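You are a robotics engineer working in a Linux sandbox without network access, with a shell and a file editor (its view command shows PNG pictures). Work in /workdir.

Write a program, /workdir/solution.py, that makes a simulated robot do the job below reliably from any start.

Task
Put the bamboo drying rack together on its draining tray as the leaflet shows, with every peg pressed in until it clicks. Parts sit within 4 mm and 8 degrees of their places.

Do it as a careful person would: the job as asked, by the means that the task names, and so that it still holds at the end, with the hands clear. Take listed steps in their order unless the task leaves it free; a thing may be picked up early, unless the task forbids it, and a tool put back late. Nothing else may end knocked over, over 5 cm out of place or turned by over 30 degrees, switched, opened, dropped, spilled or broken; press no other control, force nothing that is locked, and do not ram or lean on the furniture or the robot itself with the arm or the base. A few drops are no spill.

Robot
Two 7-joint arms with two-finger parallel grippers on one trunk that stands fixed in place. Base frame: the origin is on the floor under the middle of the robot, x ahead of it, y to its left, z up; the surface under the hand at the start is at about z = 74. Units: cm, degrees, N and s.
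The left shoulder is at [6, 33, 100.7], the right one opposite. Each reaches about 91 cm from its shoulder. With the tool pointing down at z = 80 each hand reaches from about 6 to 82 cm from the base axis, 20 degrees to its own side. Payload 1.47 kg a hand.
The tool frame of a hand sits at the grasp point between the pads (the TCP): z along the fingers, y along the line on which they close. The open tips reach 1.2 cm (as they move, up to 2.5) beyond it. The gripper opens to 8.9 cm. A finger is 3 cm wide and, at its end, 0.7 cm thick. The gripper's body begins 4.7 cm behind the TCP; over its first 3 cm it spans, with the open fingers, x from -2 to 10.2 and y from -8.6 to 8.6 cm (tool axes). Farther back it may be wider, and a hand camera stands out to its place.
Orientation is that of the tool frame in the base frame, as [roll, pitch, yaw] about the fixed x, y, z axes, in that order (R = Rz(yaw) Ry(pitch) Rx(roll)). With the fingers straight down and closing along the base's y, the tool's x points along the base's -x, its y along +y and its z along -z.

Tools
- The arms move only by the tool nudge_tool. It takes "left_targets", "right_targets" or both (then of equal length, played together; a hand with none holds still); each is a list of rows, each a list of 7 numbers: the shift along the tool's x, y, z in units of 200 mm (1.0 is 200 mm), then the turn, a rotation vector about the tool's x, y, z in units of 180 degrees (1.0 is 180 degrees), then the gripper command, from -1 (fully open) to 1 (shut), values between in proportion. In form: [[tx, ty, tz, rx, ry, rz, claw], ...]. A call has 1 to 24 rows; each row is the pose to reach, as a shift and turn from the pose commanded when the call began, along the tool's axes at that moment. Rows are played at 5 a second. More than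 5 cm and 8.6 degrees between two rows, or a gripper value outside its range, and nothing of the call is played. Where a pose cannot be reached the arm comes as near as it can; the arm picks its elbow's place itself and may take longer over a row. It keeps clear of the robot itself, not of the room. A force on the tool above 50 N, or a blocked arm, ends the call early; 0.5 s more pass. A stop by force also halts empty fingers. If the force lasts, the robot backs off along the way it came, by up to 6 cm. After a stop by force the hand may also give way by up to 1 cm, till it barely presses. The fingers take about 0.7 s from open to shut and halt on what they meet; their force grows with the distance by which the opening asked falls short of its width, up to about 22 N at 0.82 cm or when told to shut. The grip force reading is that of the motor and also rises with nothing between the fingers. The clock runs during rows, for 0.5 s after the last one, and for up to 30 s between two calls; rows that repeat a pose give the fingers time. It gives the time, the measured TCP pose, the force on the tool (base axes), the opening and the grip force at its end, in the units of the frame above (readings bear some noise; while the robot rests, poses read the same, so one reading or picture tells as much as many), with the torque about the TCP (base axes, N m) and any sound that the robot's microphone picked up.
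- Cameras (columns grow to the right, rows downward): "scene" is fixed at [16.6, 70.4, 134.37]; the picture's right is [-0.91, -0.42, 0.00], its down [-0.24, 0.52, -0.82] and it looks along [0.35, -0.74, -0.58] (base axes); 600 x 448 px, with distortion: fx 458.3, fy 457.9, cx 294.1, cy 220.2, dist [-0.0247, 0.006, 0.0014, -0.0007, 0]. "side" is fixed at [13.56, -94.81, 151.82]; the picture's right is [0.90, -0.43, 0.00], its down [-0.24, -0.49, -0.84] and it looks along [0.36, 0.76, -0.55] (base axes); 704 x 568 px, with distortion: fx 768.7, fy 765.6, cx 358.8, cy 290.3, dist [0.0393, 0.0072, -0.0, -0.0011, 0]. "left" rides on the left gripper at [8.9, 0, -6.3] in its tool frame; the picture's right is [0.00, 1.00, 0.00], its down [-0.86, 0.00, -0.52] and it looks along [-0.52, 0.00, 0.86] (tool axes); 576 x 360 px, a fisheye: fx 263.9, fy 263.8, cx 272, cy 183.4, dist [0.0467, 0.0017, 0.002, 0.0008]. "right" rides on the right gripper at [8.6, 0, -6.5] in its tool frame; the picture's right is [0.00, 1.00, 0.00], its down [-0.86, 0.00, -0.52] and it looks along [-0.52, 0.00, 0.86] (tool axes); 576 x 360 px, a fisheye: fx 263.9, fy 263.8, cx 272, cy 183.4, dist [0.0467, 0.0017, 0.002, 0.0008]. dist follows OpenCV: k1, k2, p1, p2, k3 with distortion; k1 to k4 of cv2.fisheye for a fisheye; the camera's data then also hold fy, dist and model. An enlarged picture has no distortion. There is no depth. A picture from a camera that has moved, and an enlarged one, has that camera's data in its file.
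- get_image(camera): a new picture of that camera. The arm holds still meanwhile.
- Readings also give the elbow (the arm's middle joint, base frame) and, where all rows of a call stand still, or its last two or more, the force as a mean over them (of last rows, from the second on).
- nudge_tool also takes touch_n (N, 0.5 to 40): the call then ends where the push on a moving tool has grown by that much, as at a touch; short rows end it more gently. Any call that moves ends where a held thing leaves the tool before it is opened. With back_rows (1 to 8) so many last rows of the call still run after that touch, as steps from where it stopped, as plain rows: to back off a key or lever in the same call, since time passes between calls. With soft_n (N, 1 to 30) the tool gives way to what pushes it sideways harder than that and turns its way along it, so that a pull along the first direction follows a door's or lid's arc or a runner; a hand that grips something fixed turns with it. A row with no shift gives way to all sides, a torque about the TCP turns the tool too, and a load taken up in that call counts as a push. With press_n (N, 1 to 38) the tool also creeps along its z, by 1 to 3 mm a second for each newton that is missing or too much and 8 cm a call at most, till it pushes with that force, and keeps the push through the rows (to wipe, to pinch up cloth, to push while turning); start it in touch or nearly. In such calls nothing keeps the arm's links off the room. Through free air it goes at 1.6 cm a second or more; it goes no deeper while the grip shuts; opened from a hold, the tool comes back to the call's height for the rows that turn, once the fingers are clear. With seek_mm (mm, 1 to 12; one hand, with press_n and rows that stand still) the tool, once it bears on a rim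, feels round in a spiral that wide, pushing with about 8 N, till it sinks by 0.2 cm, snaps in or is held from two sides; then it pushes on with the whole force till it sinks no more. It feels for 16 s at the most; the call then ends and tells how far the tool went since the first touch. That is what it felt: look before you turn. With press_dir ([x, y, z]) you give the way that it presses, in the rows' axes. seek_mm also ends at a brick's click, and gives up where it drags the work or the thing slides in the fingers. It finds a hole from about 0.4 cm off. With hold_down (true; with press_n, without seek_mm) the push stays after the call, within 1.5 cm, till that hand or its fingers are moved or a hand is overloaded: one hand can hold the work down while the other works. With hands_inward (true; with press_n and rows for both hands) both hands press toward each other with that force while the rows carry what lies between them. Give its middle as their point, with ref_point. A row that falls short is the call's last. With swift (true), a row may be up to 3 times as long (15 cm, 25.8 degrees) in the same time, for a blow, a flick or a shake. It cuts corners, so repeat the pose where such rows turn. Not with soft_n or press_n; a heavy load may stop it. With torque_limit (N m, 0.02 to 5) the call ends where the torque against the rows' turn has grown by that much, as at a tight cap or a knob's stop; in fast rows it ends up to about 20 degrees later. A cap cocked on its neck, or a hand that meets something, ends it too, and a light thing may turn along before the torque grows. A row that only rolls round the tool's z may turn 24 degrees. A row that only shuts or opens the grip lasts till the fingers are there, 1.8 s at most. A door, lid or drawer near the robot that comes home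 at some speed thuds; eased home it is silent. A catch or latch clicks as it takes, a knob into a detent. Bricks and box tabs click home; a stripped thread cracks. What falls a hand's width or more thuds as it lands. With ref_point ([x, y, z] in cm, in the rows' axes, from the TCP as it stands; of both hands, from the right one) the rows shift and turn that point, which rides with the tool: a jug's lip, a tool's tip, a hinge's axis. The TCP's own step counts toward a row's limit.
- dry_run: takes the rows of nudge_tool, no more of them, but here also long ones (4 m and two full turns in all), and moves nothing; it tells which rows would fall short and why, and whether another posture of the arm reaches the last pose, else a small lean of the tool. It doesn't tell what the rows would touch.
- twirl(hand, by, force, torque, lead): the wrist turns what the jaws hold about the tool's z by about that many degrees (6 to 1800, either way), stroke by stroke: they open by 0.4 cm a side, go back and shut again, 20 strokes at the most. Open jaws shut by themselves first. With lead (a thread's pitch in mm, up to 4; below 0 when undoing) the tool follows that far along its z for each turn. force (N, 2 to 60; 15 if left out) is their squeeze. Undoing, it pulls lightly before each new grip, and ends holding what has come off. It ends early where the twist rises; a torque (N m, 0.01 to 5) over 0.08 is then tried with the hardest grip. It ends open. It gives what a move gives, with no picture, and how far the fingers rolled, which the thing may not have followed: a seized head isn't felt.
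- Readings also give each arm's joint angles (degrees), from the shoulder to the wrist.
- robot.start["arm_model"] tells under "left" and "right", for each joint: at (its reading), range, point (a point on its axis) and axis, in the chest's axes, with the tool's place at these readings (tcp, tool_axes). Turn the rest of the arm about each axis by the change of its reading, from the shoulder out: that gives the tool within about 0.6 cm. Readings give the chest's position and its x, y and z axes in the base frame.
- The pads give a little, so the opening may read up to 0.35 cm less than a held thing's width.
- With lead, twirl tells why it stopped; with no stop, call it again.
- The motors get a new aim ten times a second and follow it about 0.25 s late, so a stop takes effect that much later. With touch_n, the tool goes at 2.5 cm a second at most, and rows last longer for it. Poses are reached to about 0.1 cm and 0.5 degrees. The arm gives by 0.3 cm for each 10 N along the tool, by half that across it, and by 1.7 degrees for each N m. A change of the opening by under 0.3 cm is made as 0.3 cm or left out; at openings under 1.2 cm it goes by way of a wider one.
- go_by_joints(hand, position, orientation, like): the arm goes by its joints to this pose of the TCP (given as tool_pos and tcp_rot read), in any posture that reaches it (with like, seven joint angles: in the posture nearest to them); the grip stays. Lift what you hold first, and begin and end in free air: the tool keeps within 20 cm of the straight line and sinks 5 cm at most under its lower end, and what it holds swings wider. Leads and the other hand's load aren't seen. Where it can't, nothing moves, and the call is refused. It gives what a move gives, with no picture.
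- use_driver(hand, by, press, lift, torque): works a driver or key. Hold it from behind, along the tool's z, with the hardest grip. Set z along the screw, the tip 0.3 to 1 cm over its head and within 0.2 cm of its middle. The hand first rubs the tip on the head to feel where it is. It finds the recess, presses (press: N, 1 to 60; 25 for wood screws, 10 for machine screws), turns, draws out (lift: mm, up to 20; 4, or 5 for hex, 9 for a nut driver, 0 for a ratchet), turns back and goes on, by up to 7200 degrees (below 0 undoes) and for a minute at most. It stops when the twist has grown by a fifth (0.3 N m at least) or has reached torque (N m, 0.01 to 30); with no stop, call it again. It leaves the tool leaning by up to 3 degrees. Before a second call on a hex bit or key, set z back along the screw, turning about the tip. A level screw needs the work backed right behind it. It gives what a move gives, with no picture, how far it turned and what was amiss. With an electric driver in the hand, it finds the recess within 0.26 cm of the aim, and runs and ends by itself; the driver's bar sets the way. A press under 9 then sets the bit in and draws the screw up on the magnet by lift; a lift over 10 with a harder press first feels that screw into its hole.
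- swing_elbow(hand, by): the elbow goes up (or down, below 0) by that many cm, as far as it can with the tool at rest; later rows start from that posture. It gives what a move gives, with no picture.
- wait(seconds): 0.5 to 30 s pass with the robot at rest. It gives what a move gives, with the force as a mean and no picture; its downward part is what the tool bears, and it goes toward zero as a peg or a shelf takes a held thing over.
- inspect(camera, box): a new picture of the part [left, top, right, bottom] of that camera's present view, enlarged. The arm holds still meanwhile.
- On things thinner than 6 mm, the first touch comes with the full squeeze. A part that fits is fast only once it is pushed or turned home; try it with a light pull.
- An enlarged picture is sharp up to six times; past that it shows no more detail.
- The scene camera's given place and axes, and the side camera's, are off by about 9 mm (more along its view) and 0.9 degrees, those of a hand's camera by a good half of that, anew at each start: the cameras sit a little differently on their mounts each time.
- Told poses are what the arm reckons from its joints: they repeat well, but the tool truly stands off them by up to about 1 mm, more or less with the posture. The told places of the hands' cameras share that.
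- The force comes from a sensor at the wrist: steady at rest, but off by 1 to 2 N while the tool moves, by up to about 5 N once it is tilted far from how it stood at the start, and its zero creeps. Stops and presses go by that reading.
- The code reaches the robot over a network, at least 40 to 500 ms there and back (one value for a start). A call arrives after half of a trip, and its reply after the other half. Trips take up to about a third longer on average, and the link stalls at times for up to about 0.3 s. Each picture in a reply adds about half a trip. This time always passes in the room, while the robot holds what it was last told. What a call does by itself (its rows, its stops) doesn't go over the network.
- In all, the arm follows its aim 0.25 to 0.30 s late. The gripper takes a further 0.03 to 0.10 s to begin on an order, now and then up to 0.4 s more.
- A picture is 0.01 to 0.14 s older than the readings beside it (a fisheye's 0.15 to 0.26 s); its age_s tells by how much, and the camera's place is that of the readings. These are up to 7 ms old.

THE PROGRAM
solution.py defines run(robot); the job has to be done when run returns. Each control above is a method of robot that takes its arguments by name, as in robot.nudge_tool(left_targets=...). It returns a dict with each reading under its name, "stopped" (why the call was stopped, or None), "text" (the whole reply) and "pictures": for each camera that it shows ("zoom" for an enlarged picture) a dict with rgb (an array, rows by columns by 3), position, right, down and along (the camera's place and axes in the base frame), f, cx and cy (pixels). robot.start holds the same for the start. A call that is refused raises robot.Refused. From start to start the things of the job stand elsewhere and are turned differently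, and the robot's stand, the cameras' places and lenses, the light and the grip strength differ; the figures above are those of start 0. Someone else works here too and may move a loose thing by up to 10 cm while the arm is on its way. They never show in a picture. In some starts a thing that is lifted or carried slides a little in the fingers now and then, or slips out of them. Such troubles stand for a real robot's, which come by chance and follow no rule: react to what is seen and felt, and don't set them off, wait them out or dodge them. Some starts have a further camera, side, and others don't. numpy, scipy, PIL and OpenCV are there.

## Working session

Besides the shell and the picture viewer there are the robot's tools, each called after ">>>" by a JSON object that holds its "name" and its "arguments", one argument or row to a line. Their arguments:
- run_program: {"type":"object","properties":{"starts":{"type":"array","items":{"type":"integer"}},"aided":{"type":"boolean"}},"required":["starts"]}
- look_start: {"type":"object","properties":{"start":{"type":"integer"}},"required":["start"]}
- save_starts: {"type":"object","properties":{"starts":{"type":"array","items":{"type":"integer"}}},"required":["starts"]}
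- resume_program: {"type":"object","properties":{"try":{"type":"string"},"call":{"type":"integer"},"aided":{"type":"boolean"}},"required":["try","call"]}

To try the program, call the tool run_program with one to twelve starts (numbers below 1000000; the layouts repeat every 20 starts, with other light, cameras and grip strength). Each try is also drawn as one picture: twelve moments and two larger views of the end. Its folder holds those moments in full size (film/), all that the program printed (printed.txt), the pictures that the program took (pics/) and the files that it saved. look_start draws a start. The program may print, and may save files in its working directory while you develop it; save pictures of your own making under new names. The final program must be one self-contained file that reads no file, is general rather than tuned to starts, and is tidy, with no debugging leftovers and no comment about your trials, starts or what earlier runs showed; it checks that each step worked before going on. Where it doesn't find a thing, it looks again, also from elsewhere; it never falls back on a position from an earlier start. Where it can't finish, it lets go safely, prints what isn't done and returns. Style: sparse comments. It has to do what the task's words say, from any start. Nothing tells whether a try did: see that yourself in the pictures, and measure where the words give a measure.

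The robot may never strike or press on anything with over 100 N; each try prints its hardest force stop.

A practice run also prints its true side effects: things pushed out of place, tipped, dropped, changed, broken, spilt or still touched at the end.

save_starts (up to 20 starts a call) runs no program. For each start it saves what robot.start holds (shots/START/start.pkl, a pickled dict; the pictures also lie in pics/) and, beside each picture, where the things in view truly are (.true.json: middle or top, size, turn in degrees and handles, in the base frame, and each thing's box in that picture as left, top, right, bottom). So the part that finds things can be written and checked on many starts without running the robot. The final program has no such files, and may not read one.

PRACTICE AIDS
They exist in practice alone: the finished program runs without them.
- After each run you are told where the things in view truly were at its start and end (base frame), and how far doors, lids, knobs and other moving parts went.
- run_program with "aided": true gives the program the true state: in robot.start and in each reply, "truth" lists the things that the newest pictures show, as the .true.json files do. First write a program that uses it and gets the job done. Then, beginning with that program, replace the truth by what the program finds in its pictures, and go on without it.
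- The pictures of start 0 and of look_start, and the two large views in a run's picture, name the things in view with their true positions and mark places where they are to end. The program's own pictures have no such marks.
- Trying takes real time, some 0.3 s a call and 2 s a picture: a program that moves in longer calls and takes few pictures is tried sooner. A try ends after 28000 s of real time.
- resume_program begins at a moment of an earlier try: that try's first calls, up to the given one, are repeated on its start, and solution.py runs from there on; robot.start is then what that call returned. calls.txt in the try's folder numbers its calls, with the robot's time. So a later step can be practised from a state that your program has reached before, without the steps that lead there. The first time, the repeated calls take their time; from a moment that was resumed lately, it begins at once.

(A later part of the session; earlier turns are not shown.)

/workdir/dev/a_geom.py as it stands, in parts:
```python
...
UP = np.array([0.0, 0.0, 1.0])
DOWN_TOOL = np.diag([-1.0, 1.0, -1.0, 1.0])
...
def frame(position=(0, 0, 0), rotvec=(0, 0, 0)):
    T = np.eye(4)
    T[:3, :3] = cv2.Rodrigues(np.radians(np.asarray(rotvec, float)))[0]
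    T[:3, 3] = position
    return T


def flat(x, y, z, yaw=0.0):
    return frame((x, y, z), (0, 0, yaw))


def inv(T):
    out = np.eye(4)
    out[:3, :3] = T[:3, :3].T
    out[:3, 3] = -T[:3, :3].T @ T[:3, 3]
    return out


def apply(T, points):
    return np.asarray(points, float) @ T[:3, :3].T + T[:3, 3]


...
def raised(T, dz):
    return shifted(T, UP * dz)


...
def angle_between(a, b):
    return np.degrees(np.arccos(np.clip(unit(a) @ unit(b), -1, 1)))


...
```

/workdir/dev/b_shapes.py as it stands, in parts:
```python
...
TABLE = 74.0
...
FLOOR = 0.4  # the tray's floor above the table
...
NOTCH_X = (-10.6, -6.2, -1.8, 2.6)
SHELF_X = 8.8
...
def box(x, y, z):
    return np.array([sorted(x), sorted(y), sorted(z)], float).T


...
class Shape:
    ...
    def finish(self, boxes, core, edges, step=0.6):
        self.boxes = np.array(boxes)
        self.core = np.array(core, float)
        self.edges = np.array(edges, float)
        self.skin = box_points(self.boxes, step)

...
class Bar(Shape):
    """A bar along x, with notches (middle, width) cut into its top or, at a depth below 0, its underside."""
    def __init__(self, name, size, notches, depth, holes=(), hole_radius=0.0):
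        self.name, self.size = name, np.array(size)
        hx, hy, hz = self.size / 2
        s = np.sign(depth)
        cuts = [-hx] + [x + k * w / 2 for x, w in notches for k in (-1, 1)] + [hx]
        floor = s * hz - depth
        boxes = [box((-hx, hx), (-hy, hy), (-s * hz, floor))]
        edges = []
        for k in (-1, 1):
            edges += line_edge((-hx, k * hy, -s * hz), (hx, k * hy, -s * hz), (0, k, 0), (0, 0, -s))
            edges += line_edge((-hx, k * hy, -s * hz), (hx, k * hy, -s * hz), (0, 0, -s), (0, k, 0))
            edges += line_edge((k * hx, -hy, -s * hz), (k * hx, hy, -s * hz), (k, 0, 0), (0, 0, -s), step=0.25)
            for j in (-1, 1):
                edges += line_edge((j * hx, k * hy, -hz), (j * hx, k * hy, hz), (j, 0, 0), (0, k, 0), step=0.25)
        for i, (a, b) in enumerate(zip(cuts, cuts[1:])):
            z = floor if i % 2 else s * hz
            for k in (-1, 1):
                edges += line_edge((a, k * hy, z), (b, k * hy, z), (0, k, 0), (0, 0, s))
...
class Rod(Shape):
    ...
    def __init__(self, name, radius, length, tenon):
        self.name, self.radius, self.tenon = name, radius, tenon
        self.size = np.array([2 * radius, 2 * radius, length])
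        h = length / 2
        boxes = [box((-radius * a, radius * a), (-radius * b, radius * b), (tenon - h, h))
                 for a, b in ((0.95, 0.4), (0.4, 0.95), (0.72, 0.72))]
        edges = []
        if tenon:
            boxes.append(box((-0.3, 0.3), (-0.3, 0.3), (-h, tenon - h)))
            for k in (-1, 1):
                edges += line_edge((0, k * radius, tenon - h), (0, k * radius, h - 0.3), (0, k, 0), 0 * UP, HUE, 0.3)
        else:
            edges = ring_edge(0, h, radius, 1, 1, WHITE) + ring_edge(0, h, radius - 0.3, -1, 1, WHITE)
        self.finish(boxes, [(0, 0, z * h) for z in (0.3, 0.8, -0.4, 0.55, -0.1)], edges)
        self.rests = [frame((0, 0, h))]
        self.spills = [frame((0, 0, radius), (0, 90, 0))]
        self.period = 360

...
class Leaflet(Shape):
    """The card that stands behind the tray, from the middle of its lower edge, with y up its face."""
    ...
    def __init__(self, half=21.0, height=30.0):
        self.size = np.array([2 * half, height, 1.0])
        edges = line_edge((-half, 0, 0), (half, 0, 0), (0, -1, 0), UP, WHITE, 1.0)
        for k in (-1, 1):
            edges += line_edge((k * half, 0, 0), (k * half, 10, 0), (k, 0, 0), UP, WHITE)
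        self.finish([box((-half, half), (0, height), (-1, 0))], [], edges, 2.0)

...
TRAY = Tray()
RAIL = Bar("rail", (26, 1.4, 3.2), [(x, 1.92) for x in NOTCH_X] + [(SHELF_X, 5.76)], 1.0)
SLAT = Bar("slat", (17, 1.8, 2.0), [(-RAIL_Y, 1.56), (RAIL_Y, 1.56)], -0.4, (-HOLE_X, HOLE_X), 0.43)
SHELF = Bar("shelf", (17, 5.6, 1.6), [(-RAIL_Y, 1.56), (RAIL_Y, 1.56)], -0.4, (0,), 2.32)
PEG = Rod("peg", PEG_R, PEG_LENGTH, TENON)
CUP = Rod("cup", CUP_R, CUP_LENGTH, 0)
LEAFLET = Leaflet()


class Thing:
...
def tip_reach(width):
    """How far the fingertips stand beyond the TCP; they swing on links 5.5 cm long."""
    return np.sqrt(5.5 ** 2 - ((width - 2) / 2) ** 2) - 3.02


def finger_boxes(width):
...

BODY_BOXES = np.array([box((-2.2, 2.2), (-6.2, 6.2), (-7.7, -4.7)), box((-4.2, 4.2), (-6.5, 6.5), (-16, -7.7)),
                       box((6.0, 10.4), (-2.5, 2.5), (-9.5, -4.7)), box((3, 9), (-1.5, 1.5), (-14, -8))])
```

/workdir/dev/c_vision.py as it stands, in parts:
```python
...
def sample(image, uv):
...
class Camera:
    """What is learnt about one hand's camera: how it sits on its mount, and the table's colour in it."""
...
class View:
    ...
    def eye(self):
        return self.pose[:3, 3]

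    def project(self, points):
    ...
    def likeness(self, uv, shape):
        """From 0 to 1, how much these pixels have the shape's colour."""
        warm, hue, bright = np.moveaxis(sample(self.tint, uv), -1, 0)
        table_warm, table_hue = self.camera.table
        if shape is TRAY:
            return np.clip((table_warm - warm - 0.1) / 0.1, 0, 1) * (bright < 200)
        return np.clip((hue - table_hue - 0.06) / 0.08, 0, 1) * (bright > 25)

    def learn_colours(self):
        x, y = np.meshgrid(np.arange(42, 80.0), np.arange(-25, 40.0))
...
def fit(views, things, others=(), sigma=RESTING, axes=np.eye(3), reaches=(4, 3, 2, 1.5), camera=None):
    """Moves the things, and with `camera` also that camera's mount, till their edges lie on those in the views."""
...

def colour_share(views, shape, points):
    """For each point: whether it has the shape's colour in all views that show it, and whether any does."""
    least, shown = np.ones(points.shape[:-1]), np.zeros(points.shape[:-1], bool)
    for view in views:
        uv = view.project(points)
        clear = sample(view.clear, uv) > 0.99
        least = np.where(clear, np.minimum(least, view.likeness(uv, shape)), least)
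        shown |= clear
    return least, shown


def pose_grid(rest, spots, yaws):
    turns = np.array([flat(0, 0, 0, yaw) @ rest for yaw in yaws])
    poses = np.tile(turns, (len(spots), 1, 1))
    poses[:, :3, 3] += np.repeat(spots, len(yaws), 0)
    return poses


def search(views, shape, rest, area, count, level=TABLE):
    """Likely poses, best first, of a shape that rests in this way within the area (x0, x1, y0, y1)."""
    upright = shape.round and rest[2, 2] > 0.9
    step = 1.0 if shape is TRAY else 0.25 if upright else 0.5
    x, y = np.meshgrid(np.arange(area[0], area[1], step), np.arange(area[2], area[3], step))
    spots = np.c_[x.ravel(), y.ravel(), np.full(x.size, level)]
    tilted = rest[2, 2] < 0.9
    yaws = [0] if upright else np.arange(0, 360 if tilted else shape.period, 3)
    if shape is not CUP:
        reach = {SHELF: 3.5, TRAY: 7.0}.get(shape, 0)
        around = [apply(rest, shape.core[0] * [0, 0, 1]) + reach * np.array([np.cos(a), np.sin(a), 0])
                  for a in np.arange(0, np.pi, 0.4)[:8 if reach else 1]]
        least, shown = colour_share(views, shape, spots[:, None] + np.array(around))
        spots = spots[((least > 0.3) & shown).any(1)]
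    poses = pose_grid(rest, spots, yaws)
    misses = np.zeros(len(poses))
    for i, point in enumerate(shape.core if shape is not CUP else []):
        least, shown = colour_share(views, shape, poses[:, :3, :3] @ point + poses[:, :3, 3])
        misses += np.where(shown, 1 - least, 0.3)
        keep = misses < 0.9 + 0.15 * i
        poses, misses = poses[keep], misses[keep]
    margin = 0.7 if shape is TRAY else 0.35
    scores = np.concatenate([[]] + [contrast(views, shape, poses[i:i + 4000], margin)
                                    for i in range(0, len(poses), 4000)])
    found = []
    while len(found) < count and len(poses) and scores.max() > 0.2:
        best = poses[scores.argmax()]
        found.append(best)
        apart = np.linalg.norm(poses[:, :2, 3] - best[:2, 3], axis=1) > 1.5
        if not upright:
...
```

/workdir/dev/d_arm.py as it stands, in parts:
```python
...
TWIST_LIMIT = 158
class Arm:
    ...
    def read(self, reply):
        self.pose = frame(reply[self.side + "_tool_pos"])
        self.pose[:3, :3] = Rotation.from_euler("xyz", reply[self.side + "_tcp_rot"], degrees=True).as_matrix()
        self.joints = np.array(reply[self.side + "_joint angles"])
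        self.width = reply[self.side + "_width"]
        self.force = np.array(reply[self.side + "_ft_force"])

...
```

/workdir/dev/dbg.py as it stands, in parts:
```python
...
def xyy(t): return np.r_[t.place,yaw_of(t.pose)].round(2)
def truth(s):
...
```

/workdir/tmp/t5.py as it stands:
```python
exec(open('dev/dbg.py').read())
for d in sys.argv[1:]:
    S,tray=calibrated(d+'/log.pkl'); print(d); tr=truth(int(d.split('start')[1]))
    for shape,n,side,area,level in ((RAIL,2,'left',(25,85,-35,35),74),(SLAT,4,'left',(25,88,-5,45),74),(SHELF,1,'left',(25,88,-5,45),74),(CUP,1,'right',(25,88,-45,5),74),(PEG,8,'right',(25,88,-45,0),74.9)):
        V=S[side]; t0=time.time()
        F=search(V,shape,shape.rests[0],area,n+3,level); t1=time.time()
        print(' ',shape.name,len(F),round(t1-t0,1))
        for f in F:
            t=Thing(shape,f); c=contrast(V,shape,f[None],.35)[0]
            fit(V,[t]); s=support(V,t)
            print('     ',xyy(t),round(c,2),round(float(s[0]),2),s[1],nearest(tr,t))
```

View /workdir/tmp/a.png

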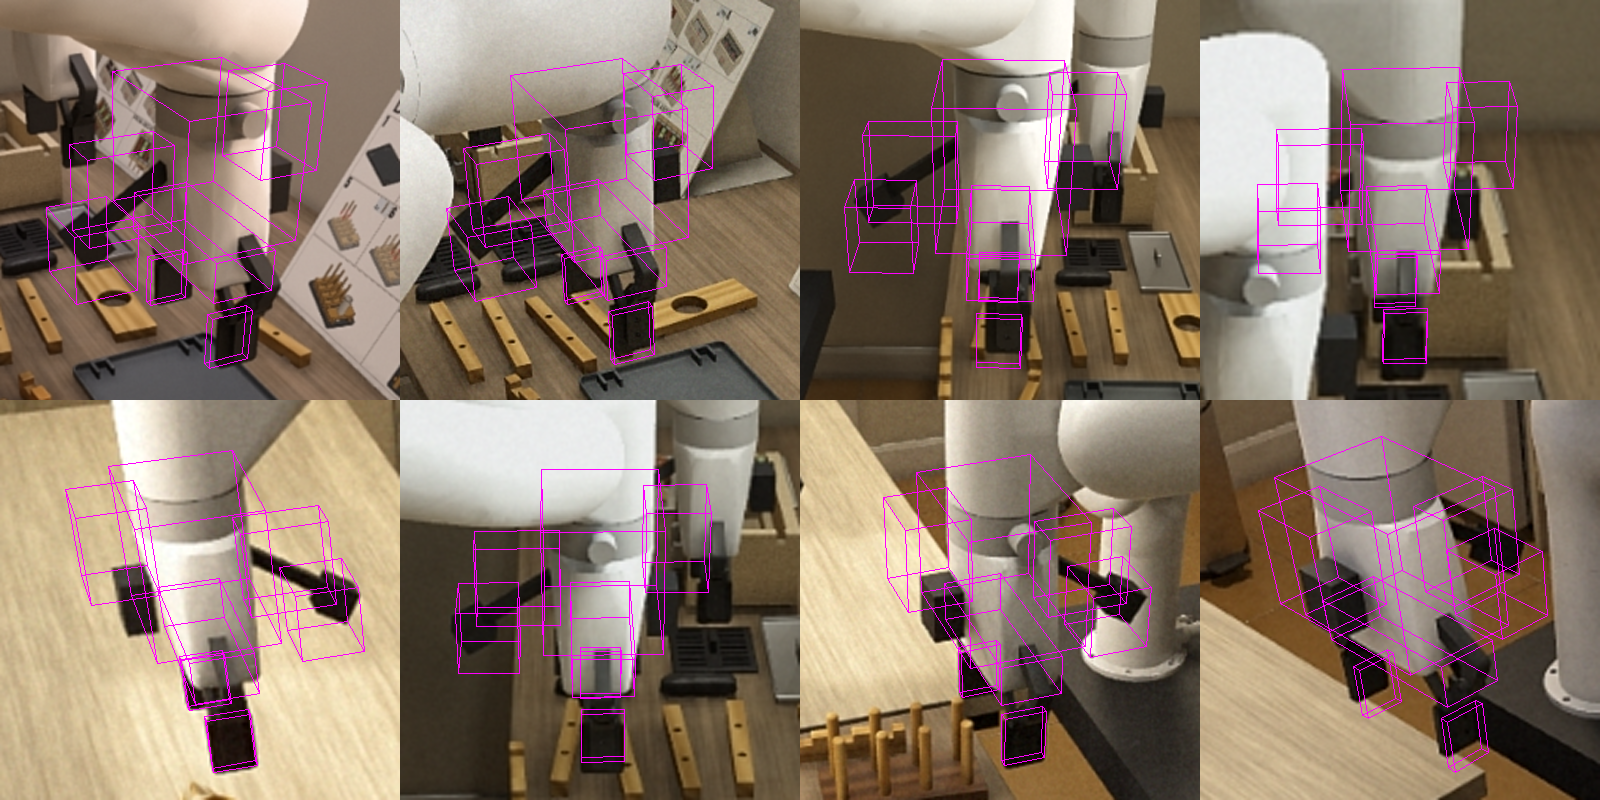

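```bash
cd /workdir; export OMP_NUM_THREADS=1 OPENBLAS_NUM_THREADS=1; python - <<'E'
s=open('dev/b_shapes.py').read()
a=s.index('BODY_BOXES')
s=s[:a]+'''BODY_BOXES = np.array([box((-2.3, 2.3), (-6.2, 6.2), (-7.7, -4.7)), box((-5.8, 3.8), (-5.2, 5.2), (-14, -7.7)),
                       box((-5, 5), (-5, 5), (-30, -14)), box((6.5, 11), (-2.2, 2.2), (-9.8, -4.9)),
                       box((3, 8), (-1, 1), (-13, -7.7))])


def hand_boxes(width):
    """The whole hand, with a margin round its body."""
    return np.vstack([finger_boxes(width), BODY_BOXES + [[-0.6], [0.6]]])
'''
s=s.replace('''LEAFLET = Leaflet()''','''LEAFLET = Leaflet()
BLOCK = Bar("peg block", (18.5, 9.5, 1.9), [], 0.1)''')
s=s.replace("[box((-half, half), (0, height), (-1, 0))]","[box((-half, half), (0, height), (-1, 0))]")
open('dev/b_shapes.py','w').write(s)

s=open('dev/c_vision.py').read()
a=s.index('def colour_share'); b=s.index('def pose_grid')
s=s[:a]+'''def colour_share(views, shape, points):
    """For each point: how far it has the shape's colour in the views that show it, and whether any does."""
    values = []
    for view in views:
        uv = view.project(points)
        values.append(np.where(sample(view.clear, uv) > 0.99, view.likeness(uv, shape), 2))
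    values = np.sort(values + [np.full(points.shape[:-1], 2)], 0)
    shown = (values < 2).sum(0)
    # Of three views or more, one may have something else in front.
    return np.minimum(np.where(shown > 2, values[1], values[0]), 1), shown > 0


'''+s[b:]
s=s.replace('''            return np.clip((table_warm - warm - 0.1) / 0.1, 0, 1) * (bright < 200)
''','''            return np.clip((table_warm - warm - 0.1) / 0.1, 0, 1) * (bright < 200)
        if shape is CUP:
            return np.clip((table_warm - warm - 0.04) / 0.08, 0, 1) * (bright > 60)
''')
a=s.index('    if shape is not CUP:\n        reach'); b=s.index('    margin = 0.7 if shape')
s=s[:a]+'''    reach = {SHELF: 3.5, TRAY: 7.0}.get(shape, 0)
    around = [apply(rest, shape.core[0] * [0, 0, 1]) + reach * np.array([np.cos(a), np.sin(a), 0])
              for a in np.arange(0, np.pi, 0.4)[:8 if reach else 1]]
    share, shown = colour_share(views, shape, spots[:, None] + np.array(around))
    poses = pose_grid(rest, spots[((share > 0.3) & shown).any(1)], yaws)
    misses = np.zeros(len(poses))
    for i, point in enumerate(shape.core):
        share, shown = colour_share(views, shape, poses[:, :3, :3] @ point + poses[:, :3, 3])
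        misses += np.where(shown, 1 - share, 0.3)
        keep = misses < 0.9 + 0.15 * i
        poses, misses = poses[keep], misses[keep]
'''+s[b:]
open('dev/c_vision.py','w').write(s)
s=open('dev/b_shapes.py').read()
s=s.replace('''        edges = []
        if tenon:
''','''        edges, core = [], [(0, 0, z * h) for z in (0.3, 0.8, -0.4, 0.55, -0.1)]
        if tenon:
''').replace('''        self.finish(boxes, [(0, 0, z * h) for z in (0.3, 0.8, -0.4, 0.55, -0.1)], edges)''','''            core = [(0, 0, h)] + [((radius - 0.2) * np.cos(a), (radius - 0.2) * np.sin(a), h) for a in range(5)]
        self.finish(boxes, core, edges)''')
open('dev/b_shapes.py','w').write(s)
E
python tmp/t5.py runs/007_start0 runs/006_start15 runs/006_start4 | grep -v '^      .* 0\.[0-4][0-9]* 0\.[0-9]* [0-9]* \['
```

```text
runs/007_start0
  rail 5 15.2
      [ 45.22   3.49  75.6  -80.66] 0.77 0.93 539 [-0.08 -0.01 -0.    0.34]
      [ 38.43  -1.66  75.6  -85.48] 0.73 0.95 454 [-0.17 -0.06 -0.   -0.48]
      [ 45.94  -0.85  75.61 -80.65] 0.61 0.67 514 [ 0.64 -4.35  0.01  0.35]
      [45.35  2.72 75.61 99.4 ] 0.6 0.67 528 [   0.05   -0.78    0.01 -179.6 ]
      [44.63  7.07 75.61 99.41] 0.59 0.65 560 [  -0.67    3.57    0.01 -179.59]
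  slat 7 10.8
      [40.57 29.54 75.   89.42] 0.92 1.0 379 [-0.13  0.04  0.    0.42]
      [52.41 25.55 75.01 94.4 ] 0.92 1.0 376 [-0.09 -0.05  0.01  0.4 ]
      [46.32 27.94 75.   86.47] 0.9 1.0 366 [-0.08 -0.06  0.   -0.53]
      [57.66 26.6  75.   92.49] 0.88 1.0 369 [-0.14 -0.   -0.    0.49]
      [52.57 23.49 75.   94.38] 0.5 0.61 386 [ 0.07 -2.11  0.    0.38]
      [40.59 31.87 75.   89.44] 0.5 0.61 361 [-0.11  2.37 -0.    0.44]
  shelf 4 5.1
      [69.23 24.09 74.81  6.11] 0.91 1.0 563 [-0.07 -0.01  0.01  0.11]
      [  69.23   24.09   74.81 -173.9 ] 0.53 1.0 562 [-0.07 -0.01  0.01  0.1 ]
  cup 1 1.3
      [ 76.55 -10.24  79.01   0.  ] 0.86 1.0 230 [-0.05 -0.14  0.01  0.  ]
  peg 11 1.4
      [ 62.9  -23.66  79.14  -0.05] 0.89 0.96 296 [-0.   -0.06 -0.01  0.  ]
      [ 58.58 -24.4   79.15   1.  ] 0.89 0.9 244 [-0.02 -0.1   0.    0.  ]
      [ 49.88 -25.84  79.16  -1.1 ] 0.88 0.97 222 [-0.02 -0.14  0.01  0.  ]
      [ 50.56 -30.3   79.14   0.15] 0.84 0.92 225 [-0.04 -0.1  -0.01  0.  ]
      [ 59.25 -28.82  79.15   0.  ] 0.83 0.85 218 [-0.05 -0.12  0.    0.  ]
      [ 54.9  -29.53  79.16  -1.05] 0.81 0.82 292 [-0.1  -0.03  0.01  0.  ]
      [ 54.23 -25.14  79.16   0.56] 0.8 0.87 197 [-0.07 -0.14  0.01  0.  ]
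      [ 63.67 -28.1   79.14  -0.01] 0.76 0.78 218 [-0.03 -0.1  -0.01  0.  ]
runs/006_start15
  rail 5 10.1
      [ 39.09   5.1   75.59 -94.34] 0.73 0.87 510 [ 0.09 -0.1  -0.01 -0.34]
      [ 50.88 -25.38  75.59 -10.32] 0.55 0.79 439 [ 0.08 -0.18 -0.01 -0.32]
      [39.04  4.32 75.6  85.7 ] 0.55 0.6 500 [  0.04  -0.88   0.   179.7 ]
      [ 38.76   0.71  75.6  -94.36] 0.54 0.61 486 [-0.24 -4.49 -0.   -0.36]
  slat 7 5.8
      [38.06 30.01 75.   91.16] 0.9 1.0 302 [ 0.16 -0.09  0.    0.16]
      [34.36 32.94 75.   90.55] 0.89 1.0 213 [ 0.16 -0.06 -0.   -0.45]
      [46.73 36.1  74.99 95.83] 0.84 1.0 275 [ 0.23 -0.1  -0.01 -0.17]
      [51.17 31.7  75.   91.16] 0.83 1.0 337 [ 0.17 -0.1  -0.    0.16]
      [38.19 24.09 75.   91.22] 0.52 0.58 340 [ 0.29 -6.01  0.    0.22]
      [46.62 37.16 74.99 95.82] 0.51 0.63 271 [ 0.12  0.96 -0.01 -0.18]
  shelf 4 3.2
      [58.42 32.49 74.82 89.86] 0.91 1.0 437 [ 0.22 -0.11  0.02 -0.14]
  cup 1 2.9
      [ 59.42 -14.35  79.01   0.  ] 0.92 1.0 256 [ 0.22 -0.05  0.01  0.  ]
  peg 11 1.0
      [ 47.64 -14.18  79.14   0.51] 0.86 0.88 296 [ 0.24  0.02 -0.01  0.  ]
      [ 47.13 -18.7   79.14   0.19] 0.82 0.78 296 [ 0.23  0.   -0.01  0.  ]
      [ 42.77 -18.17  79.15   0.26] 0.82 0.73 275 [0.17 0.03 0.   0.  ]
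      [ 38.31 -17.66  79.14  -0.32] 0.81 0.81 259 [ 0.11  0.04 -0.01  0.  ]
      [ 34.   -17.08  79.16  -0.08] 0.76 0.67 223 [0.2  0.12 0.01 0.  ]
      [ 34.42 -12.66  79.14   0.31] 0.75 0.72 239 [ 0.12  0.04 -0.01  0.  ]
      [ 43.23 -13.7   79.14   0.49] 0.75 0.74 276 [ 0.13  0.   -0.01  0.  ]
      [ 38.87 -13.21  79.14   0.16] 0.75 0.75 268 [ 0.17 -0.01 -0.01  0.  ]
runs/006_start4
  rail 5 56.3
      [ 50.8    6.15  75.59 -84.12] 0.86 0.83 587 [-0.1  -0.05 -0.01 -0.12]
      [ 56.19   8.36  75.58 -86.27] 0.77 0.93 589 [-0.11 -0.04 -0.02 -0.27]
      [50.88  5.39 75.61 95.91] 0.69 0.54 579 [ -0.02  -0.81   0.01 179.91]
      [ 56.47   3.96  75.6  -86.25] 0.67 0.69 567 [ 0.17 -4.44 -0.   -0.25]
      [55.95 11.96 75.6  93.7 ] 0.66 0.68 588 [ -0.35   3.56  -0.   179.7 ]
  slat 7 30.5
      [70.44 31.34 75.02 95.8 ] 0.93 1.0 359 [-0.06  0.04  0.02 -0.2 ]
      [56.83 35.3  75.02 80.33] 0.92 0.96 326 [-0.07 -0.    0.02  0.33]
      [62.78 32.3  75.02 87.63] 0.91 1.0 338 [-0.12 -0.    0.02 -0.37]
      [50.25 33.71 75.02 97.13] 0.83 0.99 334 [-0.05  0.01  0.02  0.13]
      [50.96  5.26 75.01 95.96] 0.55 0.45 432 [  0.66 -28.44   0.01  -1.04]
      [56.57  5.16 75.02 93.75] 0.53 0.41 432 [ -6.33 -27.14   0.02   5.75]
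      [50.46 10.23 75.01 95.76] 0.53 0.43 432 [  0.16 -23.47   0.01  -1.24]
  shelf 2 16.1
      [78.66 32.01 74.81 76.27] 0.86 1.0 371 [-0.04  0.01  0.01  0.27]
  cup 1 2.1
      [ 81.19 -14.59  79.01   0.  ] 0.8 0.87 142 [-0.11 -0.19  0.01  0.  ]
  peg 11 1.8
      [ 57.17 -15.62  79.15  -0.15] 0.9 0.94 296 [-0.03 -0.12  0.    0.  ]
      [ 57.15 -20.09  79.16   0.72] 0.9 0.88 289 [-0.05 -0.09  0.01  0.  ]
      [ 61.58 -20.09  79.15   0.67] 0.9 0.78 296 [-0.02 -0.09  0.    0.  ]
      [ 65.99 -20.11  79.15   0.29] 0.9 0.72 296 [-0.01 -0.11 -0.    0.  ]
      [ 70.36 -15.62  79.15   0.14] 0.9 0.82 292 [-0.04 -0.12  0.    0.  ]
      [ 61.57 -15.62  79.15   0.23] 0.89 0.8 296 [-0.03 -0.12  0.    0.  ]
      [ 65.97 -15.64  79.15   0.4 ] 0.88 0.87 296 [-0.03 -0.14 -0.    0.  ]
      [ 70.31 -20.17  79.16  -0.03] 0.86 0.74 277 [-0.09 -0.17  0.01  0.  ]
```

```bash
cd /workdir; export OMP_NUM_THREADS=1 OPENBLAS_NUM_THREADS=1; python - <<'E'
s=open('dev/c_vision.py').read()
a=s.index('    reach = {SHELF: 3.5'); b=s.index('    misses = np.zeros(len(poses))')
s=s[:a]+'''    middle = apply(rest, shape.core[0] * [0, 0, 1])
    ring = np.array([(np.cos(a), np.sin(a), 0) for a in np.arange(0, 6.2, np.pi / 8)])
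    reach = {SHELF: 3.5, TRAY: 7.0}.get(shape, 0)
    share, shown = colour_share(views, shape, spots[:, None] + middle + reach * ring[:8 if reach else 1])
    spots = spots[((share > 0.3) & shown).any(1)]
    if shape is not TRAY:  # the floor has the bamboo's colour, but all over
        share, shown = colour_share(views, shape, spots[:, None] + middle + (reach + 2.5) * ring)
        spots = spots[((share < 0.3) | ~shown).sum(1) > 3]
    poses = pose_grid(rest, spots, yaws)
'''+s[b:]
open('dev/c_vision.py','w').write(s)
E
cat > dev/e_plan.py <<'E'


# ---------------------------------------------------------------- planning

def distance_to(points, pose, boxes):
    """The least distance, up to 3 cm, from the points to the boxes; below 0 if one is inside."""
    local = apply(inv(pose), points)
    local = local[((local > boxes[:, 0].min(0) - 3) & (local < boxes[:, 1].max(0) + 3)).all(1)]
    least = 3.0
    for lo, hi in boxes:
        d = np.maximum(lo - local, local - hi)
        d = d[d.max(1) < least]
        if len(d):
            least = min(least, (np.linalg.norm(np.maximum(d, 0), axis=1) + np.minimum(d.max(1), 0)).min())
    return least


def lowest(pose, boxes):
    return (boxes * pose[2, :3]).min(1).sum(1).min() + pose[2, 3]


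def skins(things):
    """Points on the things; those of the leaflet stand a little before it."""
    return np.vstack([apply(t.pose, t.shape.skin + 1.5 * UP * (t.shape is LEAFLET)) for t in things])


def clearance(points, tool, opening):
    boxes = hand_boxes(opening)
    return min(distance_to(points, tool, boxes), lowest(tool, boxes) - TABLE + 0.2)


class Grasp:
    """The tool's pose in a thing's frame, given by the middle between the fingertips."""

    def __init__(self, tips, heading, lean, width, cost):
        self.tool = flat(*tips, heading) @ frame(rotvec=(0, lean, 0)) @ DOWN_TOOL @ frame((0, 0, -tip_reach(width)))
        self.width, self.cost = width, cost + (lean / 22) ** 2 + (lean < 0) * (lean / 12) ** 2


LEANS = (0, 10, 20, 28, 35, -10)  # above 0 the camera's side goes up


def grasps_of(shape):
    hx, hy, hz = shape.size / 2
    out = []
    for lean in LEANS:
        slant = np.sin(np.radians(lean))
        if shape.round:
            out.append(Grasp((-1.2 * slant, 0, hz - 2.7), 0, lean, 2 * hx, 0))
            continue
        z = -hz + (0.7 if shape is RAIL else 0.35) + 1.55 * abs(slant)
        shifts = (0, 1.5, 3, 5, 7, 9) if shape is RAIL else (0, 1.5, 3)
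        for heading, x in itertools.product((0, 180), {k * x for x in shifts for k in (-1, 1)}):
            out.append(Grasp((x, 0, z), heading, lean, 2 * hy, (x / 4) ** 2))
        if shape is SHELF:  # one finger in the hole, one on the end: only to bring it nearer
            for heading, x in itertools.product((90, 270), (-5.1, 5.1)):
                out.append(Grasp((x, 0, z), heading, lean, 6.8, 8))
    return out


def variants(shape, pose, rolls):
    """Poses that are as good as this one, or nearly, with their costs."""
    if shape.round:
        return [(pose @ flat(0, 0, 0, yaw), 0) for yaw in range(0, 360, 12)]
    return [(pose @ flat(0, 0, 0, yaw) @ frame(rotvec=(k * roll, 0, 0)), (3 * roll / max(rolls)) ** 2)
            for yaw in range(0, 360, shape.period) for roll in rolls for k in {1, -1 if roll else 1}]


def strain(arm, tools):
    """How awkward these poses are for the arm; infinite where it can't take them."""
    spare, twist = np.array([arm.reach(tool) for tool in tools]).T
    spare, twist = spare.min(), np.abs(twist).max()
    if spare < 0.8 or twist > TWIST_LIMIT:
        return np.inf
    return 0.3 * max(0, 5 - spare) ** 2 + (max(0, twist - 70) / 60) ** 2


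def backed_off(tool, by):
    return tool @ frame((0, 0, -by))


def best_stance(arm, grasp, poses, points, limit):
    """The cheapest way, below the limit, to have the hand on a thing at one of these poses: cost, pose, opening."""
    ranked = []
    for pose, cost in poses:
        tool = pose @ grasp.tool
        ranked.append((cost + strain(arm, [tool, raised(tool, 6), backed_off(tool, 7)]), len(ranked), pose))
    best = None
    for cost, _, pose in sorted(ranked):
        if cost >= limit:
            break
        tool = pose @ grasp.tool
        for spread, penalty in ((1.5, 0), (0.8, 0.7)):
            opening = grasp.width + spread
            # A rolled hand stays higher, so that its lower finger clears the table.
            rise = max(0, TABLE + 0.3 - lowest(tool, finger_boxes(opening)))
            room = min(clearance(points, backed_off(raised(tool, rise), back), opening) for back in (0, 3))
            total = cost + penalty + 4 * rise + 8 * max(0, 0.45 - room)
            if room > 0.08 and total < limit:
                best, limit = (total, raised(pose, rise), opening), total
            if room > 0.4:
                break
    return best


class Plan:
    def __init__(self, arm, thing, grasp, pick, place):
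        self.arm, self.thing, self.grasp = arm, thing, grasp
        self.cost = grasp.cost + pick[0] + place[0]
        self.pick, self.pick_opening = pick[1:]
        self.place, self.place_opening = place[1:]


def plan_move(arms, thing, goal, things, limit=60):
    """The best hand and grasp to take the thing from where it is to the goal, or None."""
    points = skins([t for t in things if t is not thing])
    picks = variants(thing.shape, thing.pose, (0, 4, 8, 12) if thing.shape is not SHELF else (0, 2, 4, 12)[:3])
    places = variants(thing.shape, goal, (0, 2.5, 5) if thing.shape is RAIL else (0, 1.5, 3))
    best = None
    for grasp, arm in itertools.product(sorted(grasps_of(thing.shape), key=lambda g: g.cost), arms):
        pick = best_stance(arm, grasp, picks, points, limit - grasp.cost)
        place = pick and best_stance(arm, grasp, places, points, limit - grasp.cost - pick[0])
        if place:
            best = Plan(arm, thing, grasp, pick, place)
            limit = best.cost
    return best
E
cat > tmp/trays.py <<'E'
exec(open('dev/dbg.py').read())
out={}
for k in range(20):
    s=pickle.load(open(f'shots/{k}/start.pkl','rb')); V=[]
    for side in ('left','right'):
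        T=frame(s[side+'_tool_pos']); T[:3,:3]=Rotation.from_euler('xyz',s[side+'_tcp_rot'],degrees=True).as_matrix()
        c=Camera(); v=View(s['pictures'][side],c,T,8.87); c.table=v.learn_colours(); V.append(v)
    t=Thing(TRAY,search(V[:1],TRAY,np.eye(4),(45,82,-18,18),1)[0]); fit(V[:1],[t],sigma=np.array([1,1,1,2,2,5]),reaches=(8,6,4,3,2))
    x,y=round(t.place[0]/5)*5,round((t.place[1]-1.2)/5)*5+1.2
    print(k,xyy(t),(x,y),len(truth(k)),V[0].camera.table.round(2),V[1].camera.table.round(2)); out[k]=(x,y)
pickle.dump(out,open('tmp/trays.pkl','wb'))
E
python tmp/trays.py
```

```text
0 [58.75  1.33 74.2  90.25] (60, 1.2) 16 [0.44 0.26] [0.35 0.21]
1 [55.06  1.13 74.75 89.61] (55, 1.2) 16 [0.39 0.25] [0.42 0.27]
2 [61.73  5.8  72.76 90.4 ] (60, 6.2) 16 [0.41 0.26] [0.44 0.27]
3 [59.83  1.41 74.03 89.96] (60, 1.2) 16 [0.38 0.24] [0.4  0.24]
4 [70.13  6.87 75.49 89.56] (70, 6.2) 16 [0.42 0.23] [0.45 0.25]
5 [60.62  6.03 72.29 90.43] (60, 6.2) 16 [0.37 0.22] [0.39 0.23]
6 [60.74  1.24 73.03 90.46] (60, 1.2) 16 [0.36 0.26] [0.46 0.28]
7 [55.58  1.02 73.88 90.41] (55, 1.2) 16 [0.4  0.23] [0.39 0.22]
8 [69.92  1.54 74.37 90.06] (70, 1.2) 16 [0.38 0.24] [0.44 0.27]
9 [65.11 -3.25 73.37 90.53] (65, -3.8) 16 [0.39 0.22] [0.41 0.23]
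10 [65.04  1.31 73.72 89.93] (65, 1.2) 16 [0.29 0.17] [0.36 0.2 ]
11 [69.91  6.15 73.48 90.  ] (70, 6.2) 16 [0.37 0.19] [0.29 0.16]
12 [65.38  6.41 73.44 89.93] (65, 6.2) 16 [0.41 0.25] [0.52 0.3 ]
13 [65.01  1.69 73.52 89.67] (65, 1.2) 16 [0.48 0.26] [0.51 0.29]
14 [54.74  6.15 73.4  90.35] (55, 6.2) 16 [0.32 0.17] [0.35 0.19]
15 [54.53  5.91 74.09 89.76] (55, 6.2) 16 [0.48 0.3 ] [0.38 0.24]
16 [55.09  6.06 74.01 89.84] (55, 6.2) 16 [0.41 0.25] [0.38 0.23]
17 [55.01 -7.99 74.09 90.66] (55, -8.8) 16 [0.41 0.24] [0.43 0.27]
18 [69.98 -8.18 73.16 89.75] (70, -8.8) 16 [0.32 0.2 ] [0.44 0.25]
19 [54.73 -4.05 74.38 89.77] (55, -3.8) 16 [0.26 0.15] [0.36 0.22]
```

```bash
cd /workdir; export OMP_NUM_THREADS=1 OPENBLAS_NUM_THREADS=1; cat >> dev/dbg.py <<'E'
class FakeRobot:
    def __init__(self,k): self.start=pickle.load(open(f'/workdir/shots/{k%20}/start.pkl','rb'))
def nominal_slots(tray):
    T=tray.pose
    S=[(RAIL,T@flat(0,y,FLOOR+1.6)) for y in (6,-6)]+[(SLAT,T@flat(x,0,FLOOR+2.8,90)) for x in NOTCH_X]+[(SHELF,T@flat(SHELF_X,0,FLOOR+2.6,90))]
    S+=[(PEG,T@flat(x,y,FLOOR+3.8+3.25)) for x in NOTCH_X for y in (3,-3)]+[(CUP,T@flat(SHELF_X,0,FLOOR+5))]
    return S
def describe(p):
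    o=[]
    for P in (p.pick,p.place):
        T=P@p.grasp.tool; o.append('(%.1f %d ln%d)'%(*p.arm.reach(T),angle_between(T[:3,2],-UP)))
    return f"{p.thing.shape.name[:5]} {p.arm.side[0]} c{p.cost:.1f} x{apply(p.grasp.tool,(0,0,2.4))[0]:.0f} "+''.join(o)+f" o{p.pick_opening-p.grasp.width:.1f}/{p.place_opening-p.grasp.width:.1f}"
E
cat > tmp/t13.py <<'E'
exec(open('dev/dbg.py').read())
trays=pickle.load(open('tmp/trays.pkl','rb'))
for k in map(int,sys.argv[1:]):
    r=FakeRobot(k); arms=[Arm(r,'left'),Arm(r,'right')]; t0=time.time()
    tray=Thing(TRAY,flat(*trays[k],74,-90)); parts=truth(k)
    L=Thing(LEAFLET,flat(trays[k][0]+19,trays[k][1],74.55,-90)@frame(rotvec=(60,0,0)))
    things=parts+[tray,L]; out=[]; worst=0
    for shape,goal in nominal_slots(tray):
        best=None
        for t in parts:
            if t.shape is shape and not t.placed:
                best=plan_move(arms,t,goal,things,best.cost if best else 60) or best
        if best is None: out.append('NONE '+shape.name); t=[t for t in parts if t.shape is shape and not t.placed][0]
        else:
            t=best.thing; worst=max(worst,best.cost)
            if best.cost>5: out.append(describe(best))
        t.pose=goal; t.placed=True
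    print(k,trays[k],'%.0fs'%(time.time()-t0),'worst %.1f'%worst); 
    for o in out: print('     ',o)
E
(python tmp/t13.py 0 2 4 6 8 10 12 14 16 18 > tmp/o1.txt 2>&1 &  python tmp/t13.py 1 3 5 7 9 11 13 15 17 19 > tmp/o2.txt 2>&1; wait); cat tmp/o1.txt tmp/o2.txt
```

```text
0 (60, 1.2) 13s worst 0.8
2 (60, 6.2) 12s worst 0.4
4 (70, 6.2) 18s worst 6.0
      rail l c6.0 x-2 (27.9 -76 ln34)(1.7 -84 ln34) o1.5/1.5
      shelf l c5.7 x1 (1.4 85 ln19)(8.0 35 ln19) o1.5/1.5
6 (60, 1.2) 12s worst 0.8
8 (70, 1.2) 19s worst 9.6
      rail l c7.6 x-3 (20.8 -69 ln34)(1.1 -82 ln34) o1.5/1.5
      shelf l c9.6 x-5 (5.4 30 ln27)(7.1 -67 ln27) o1.5/1.5
10 (65, 1.2) 14s worst 4.6
12 (65, 6.2) 28s worst 9.9
      rail l c5.2 x-5 (29.8 -66 ln9)(5.3 -75 ln9) o0.8/1.5
      shelf l c9.9 x-5 (10.2 9 ln27)(4.2 -72 ln27) o1.5/1.5
14 (55, 6.2) 14s worst 6.1
      slat l c6.1 x3 (10.9 -81 ln20)(25.1 39 ln19) o0.8/1.5
16 (55, 6.2) 9s worst 0.7
18 (70, -8.8) 14s worst 5.3
      rail r c5.3 x2 (29.2 82 ln27)(1.8 83 ln27) o1.5/1.5
      shelf l c5.1 x-1 (4.1 -82 ln35)(2.6 53 ln34) o1.5/1.5
1 (55, 1.2) 22s worst 0.6
3 (60, 1.2) 13s worst 0.6
5 (60, 6.2) 12s worst 0.5
7 (55, 1.2) 11s worst 0.4
9 (65, -3.8) 13s worst 1.4
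11 (70, 6.2) 17s worst 8.8
      rail l c6.0 x-2 (27.3 -79 ln35)(1.7 -84 ln34) o1.5/1.5
      shelf l c8.8 x-5 (6.7 7 ln19)(7.8 -66 ln19) o1.5/1.5
13 (65, 1.2) 13s worst 8.0
      slat l c8.0 x2 (2.2 -83 ln12)(9.3 33 ln9) o1.5/1.5
15 (55, 6.2) 36s worst 3.6
17 (55, -8.8) 10s worst 0.7
19 (55, -3.8) 7s worst 0.8
```

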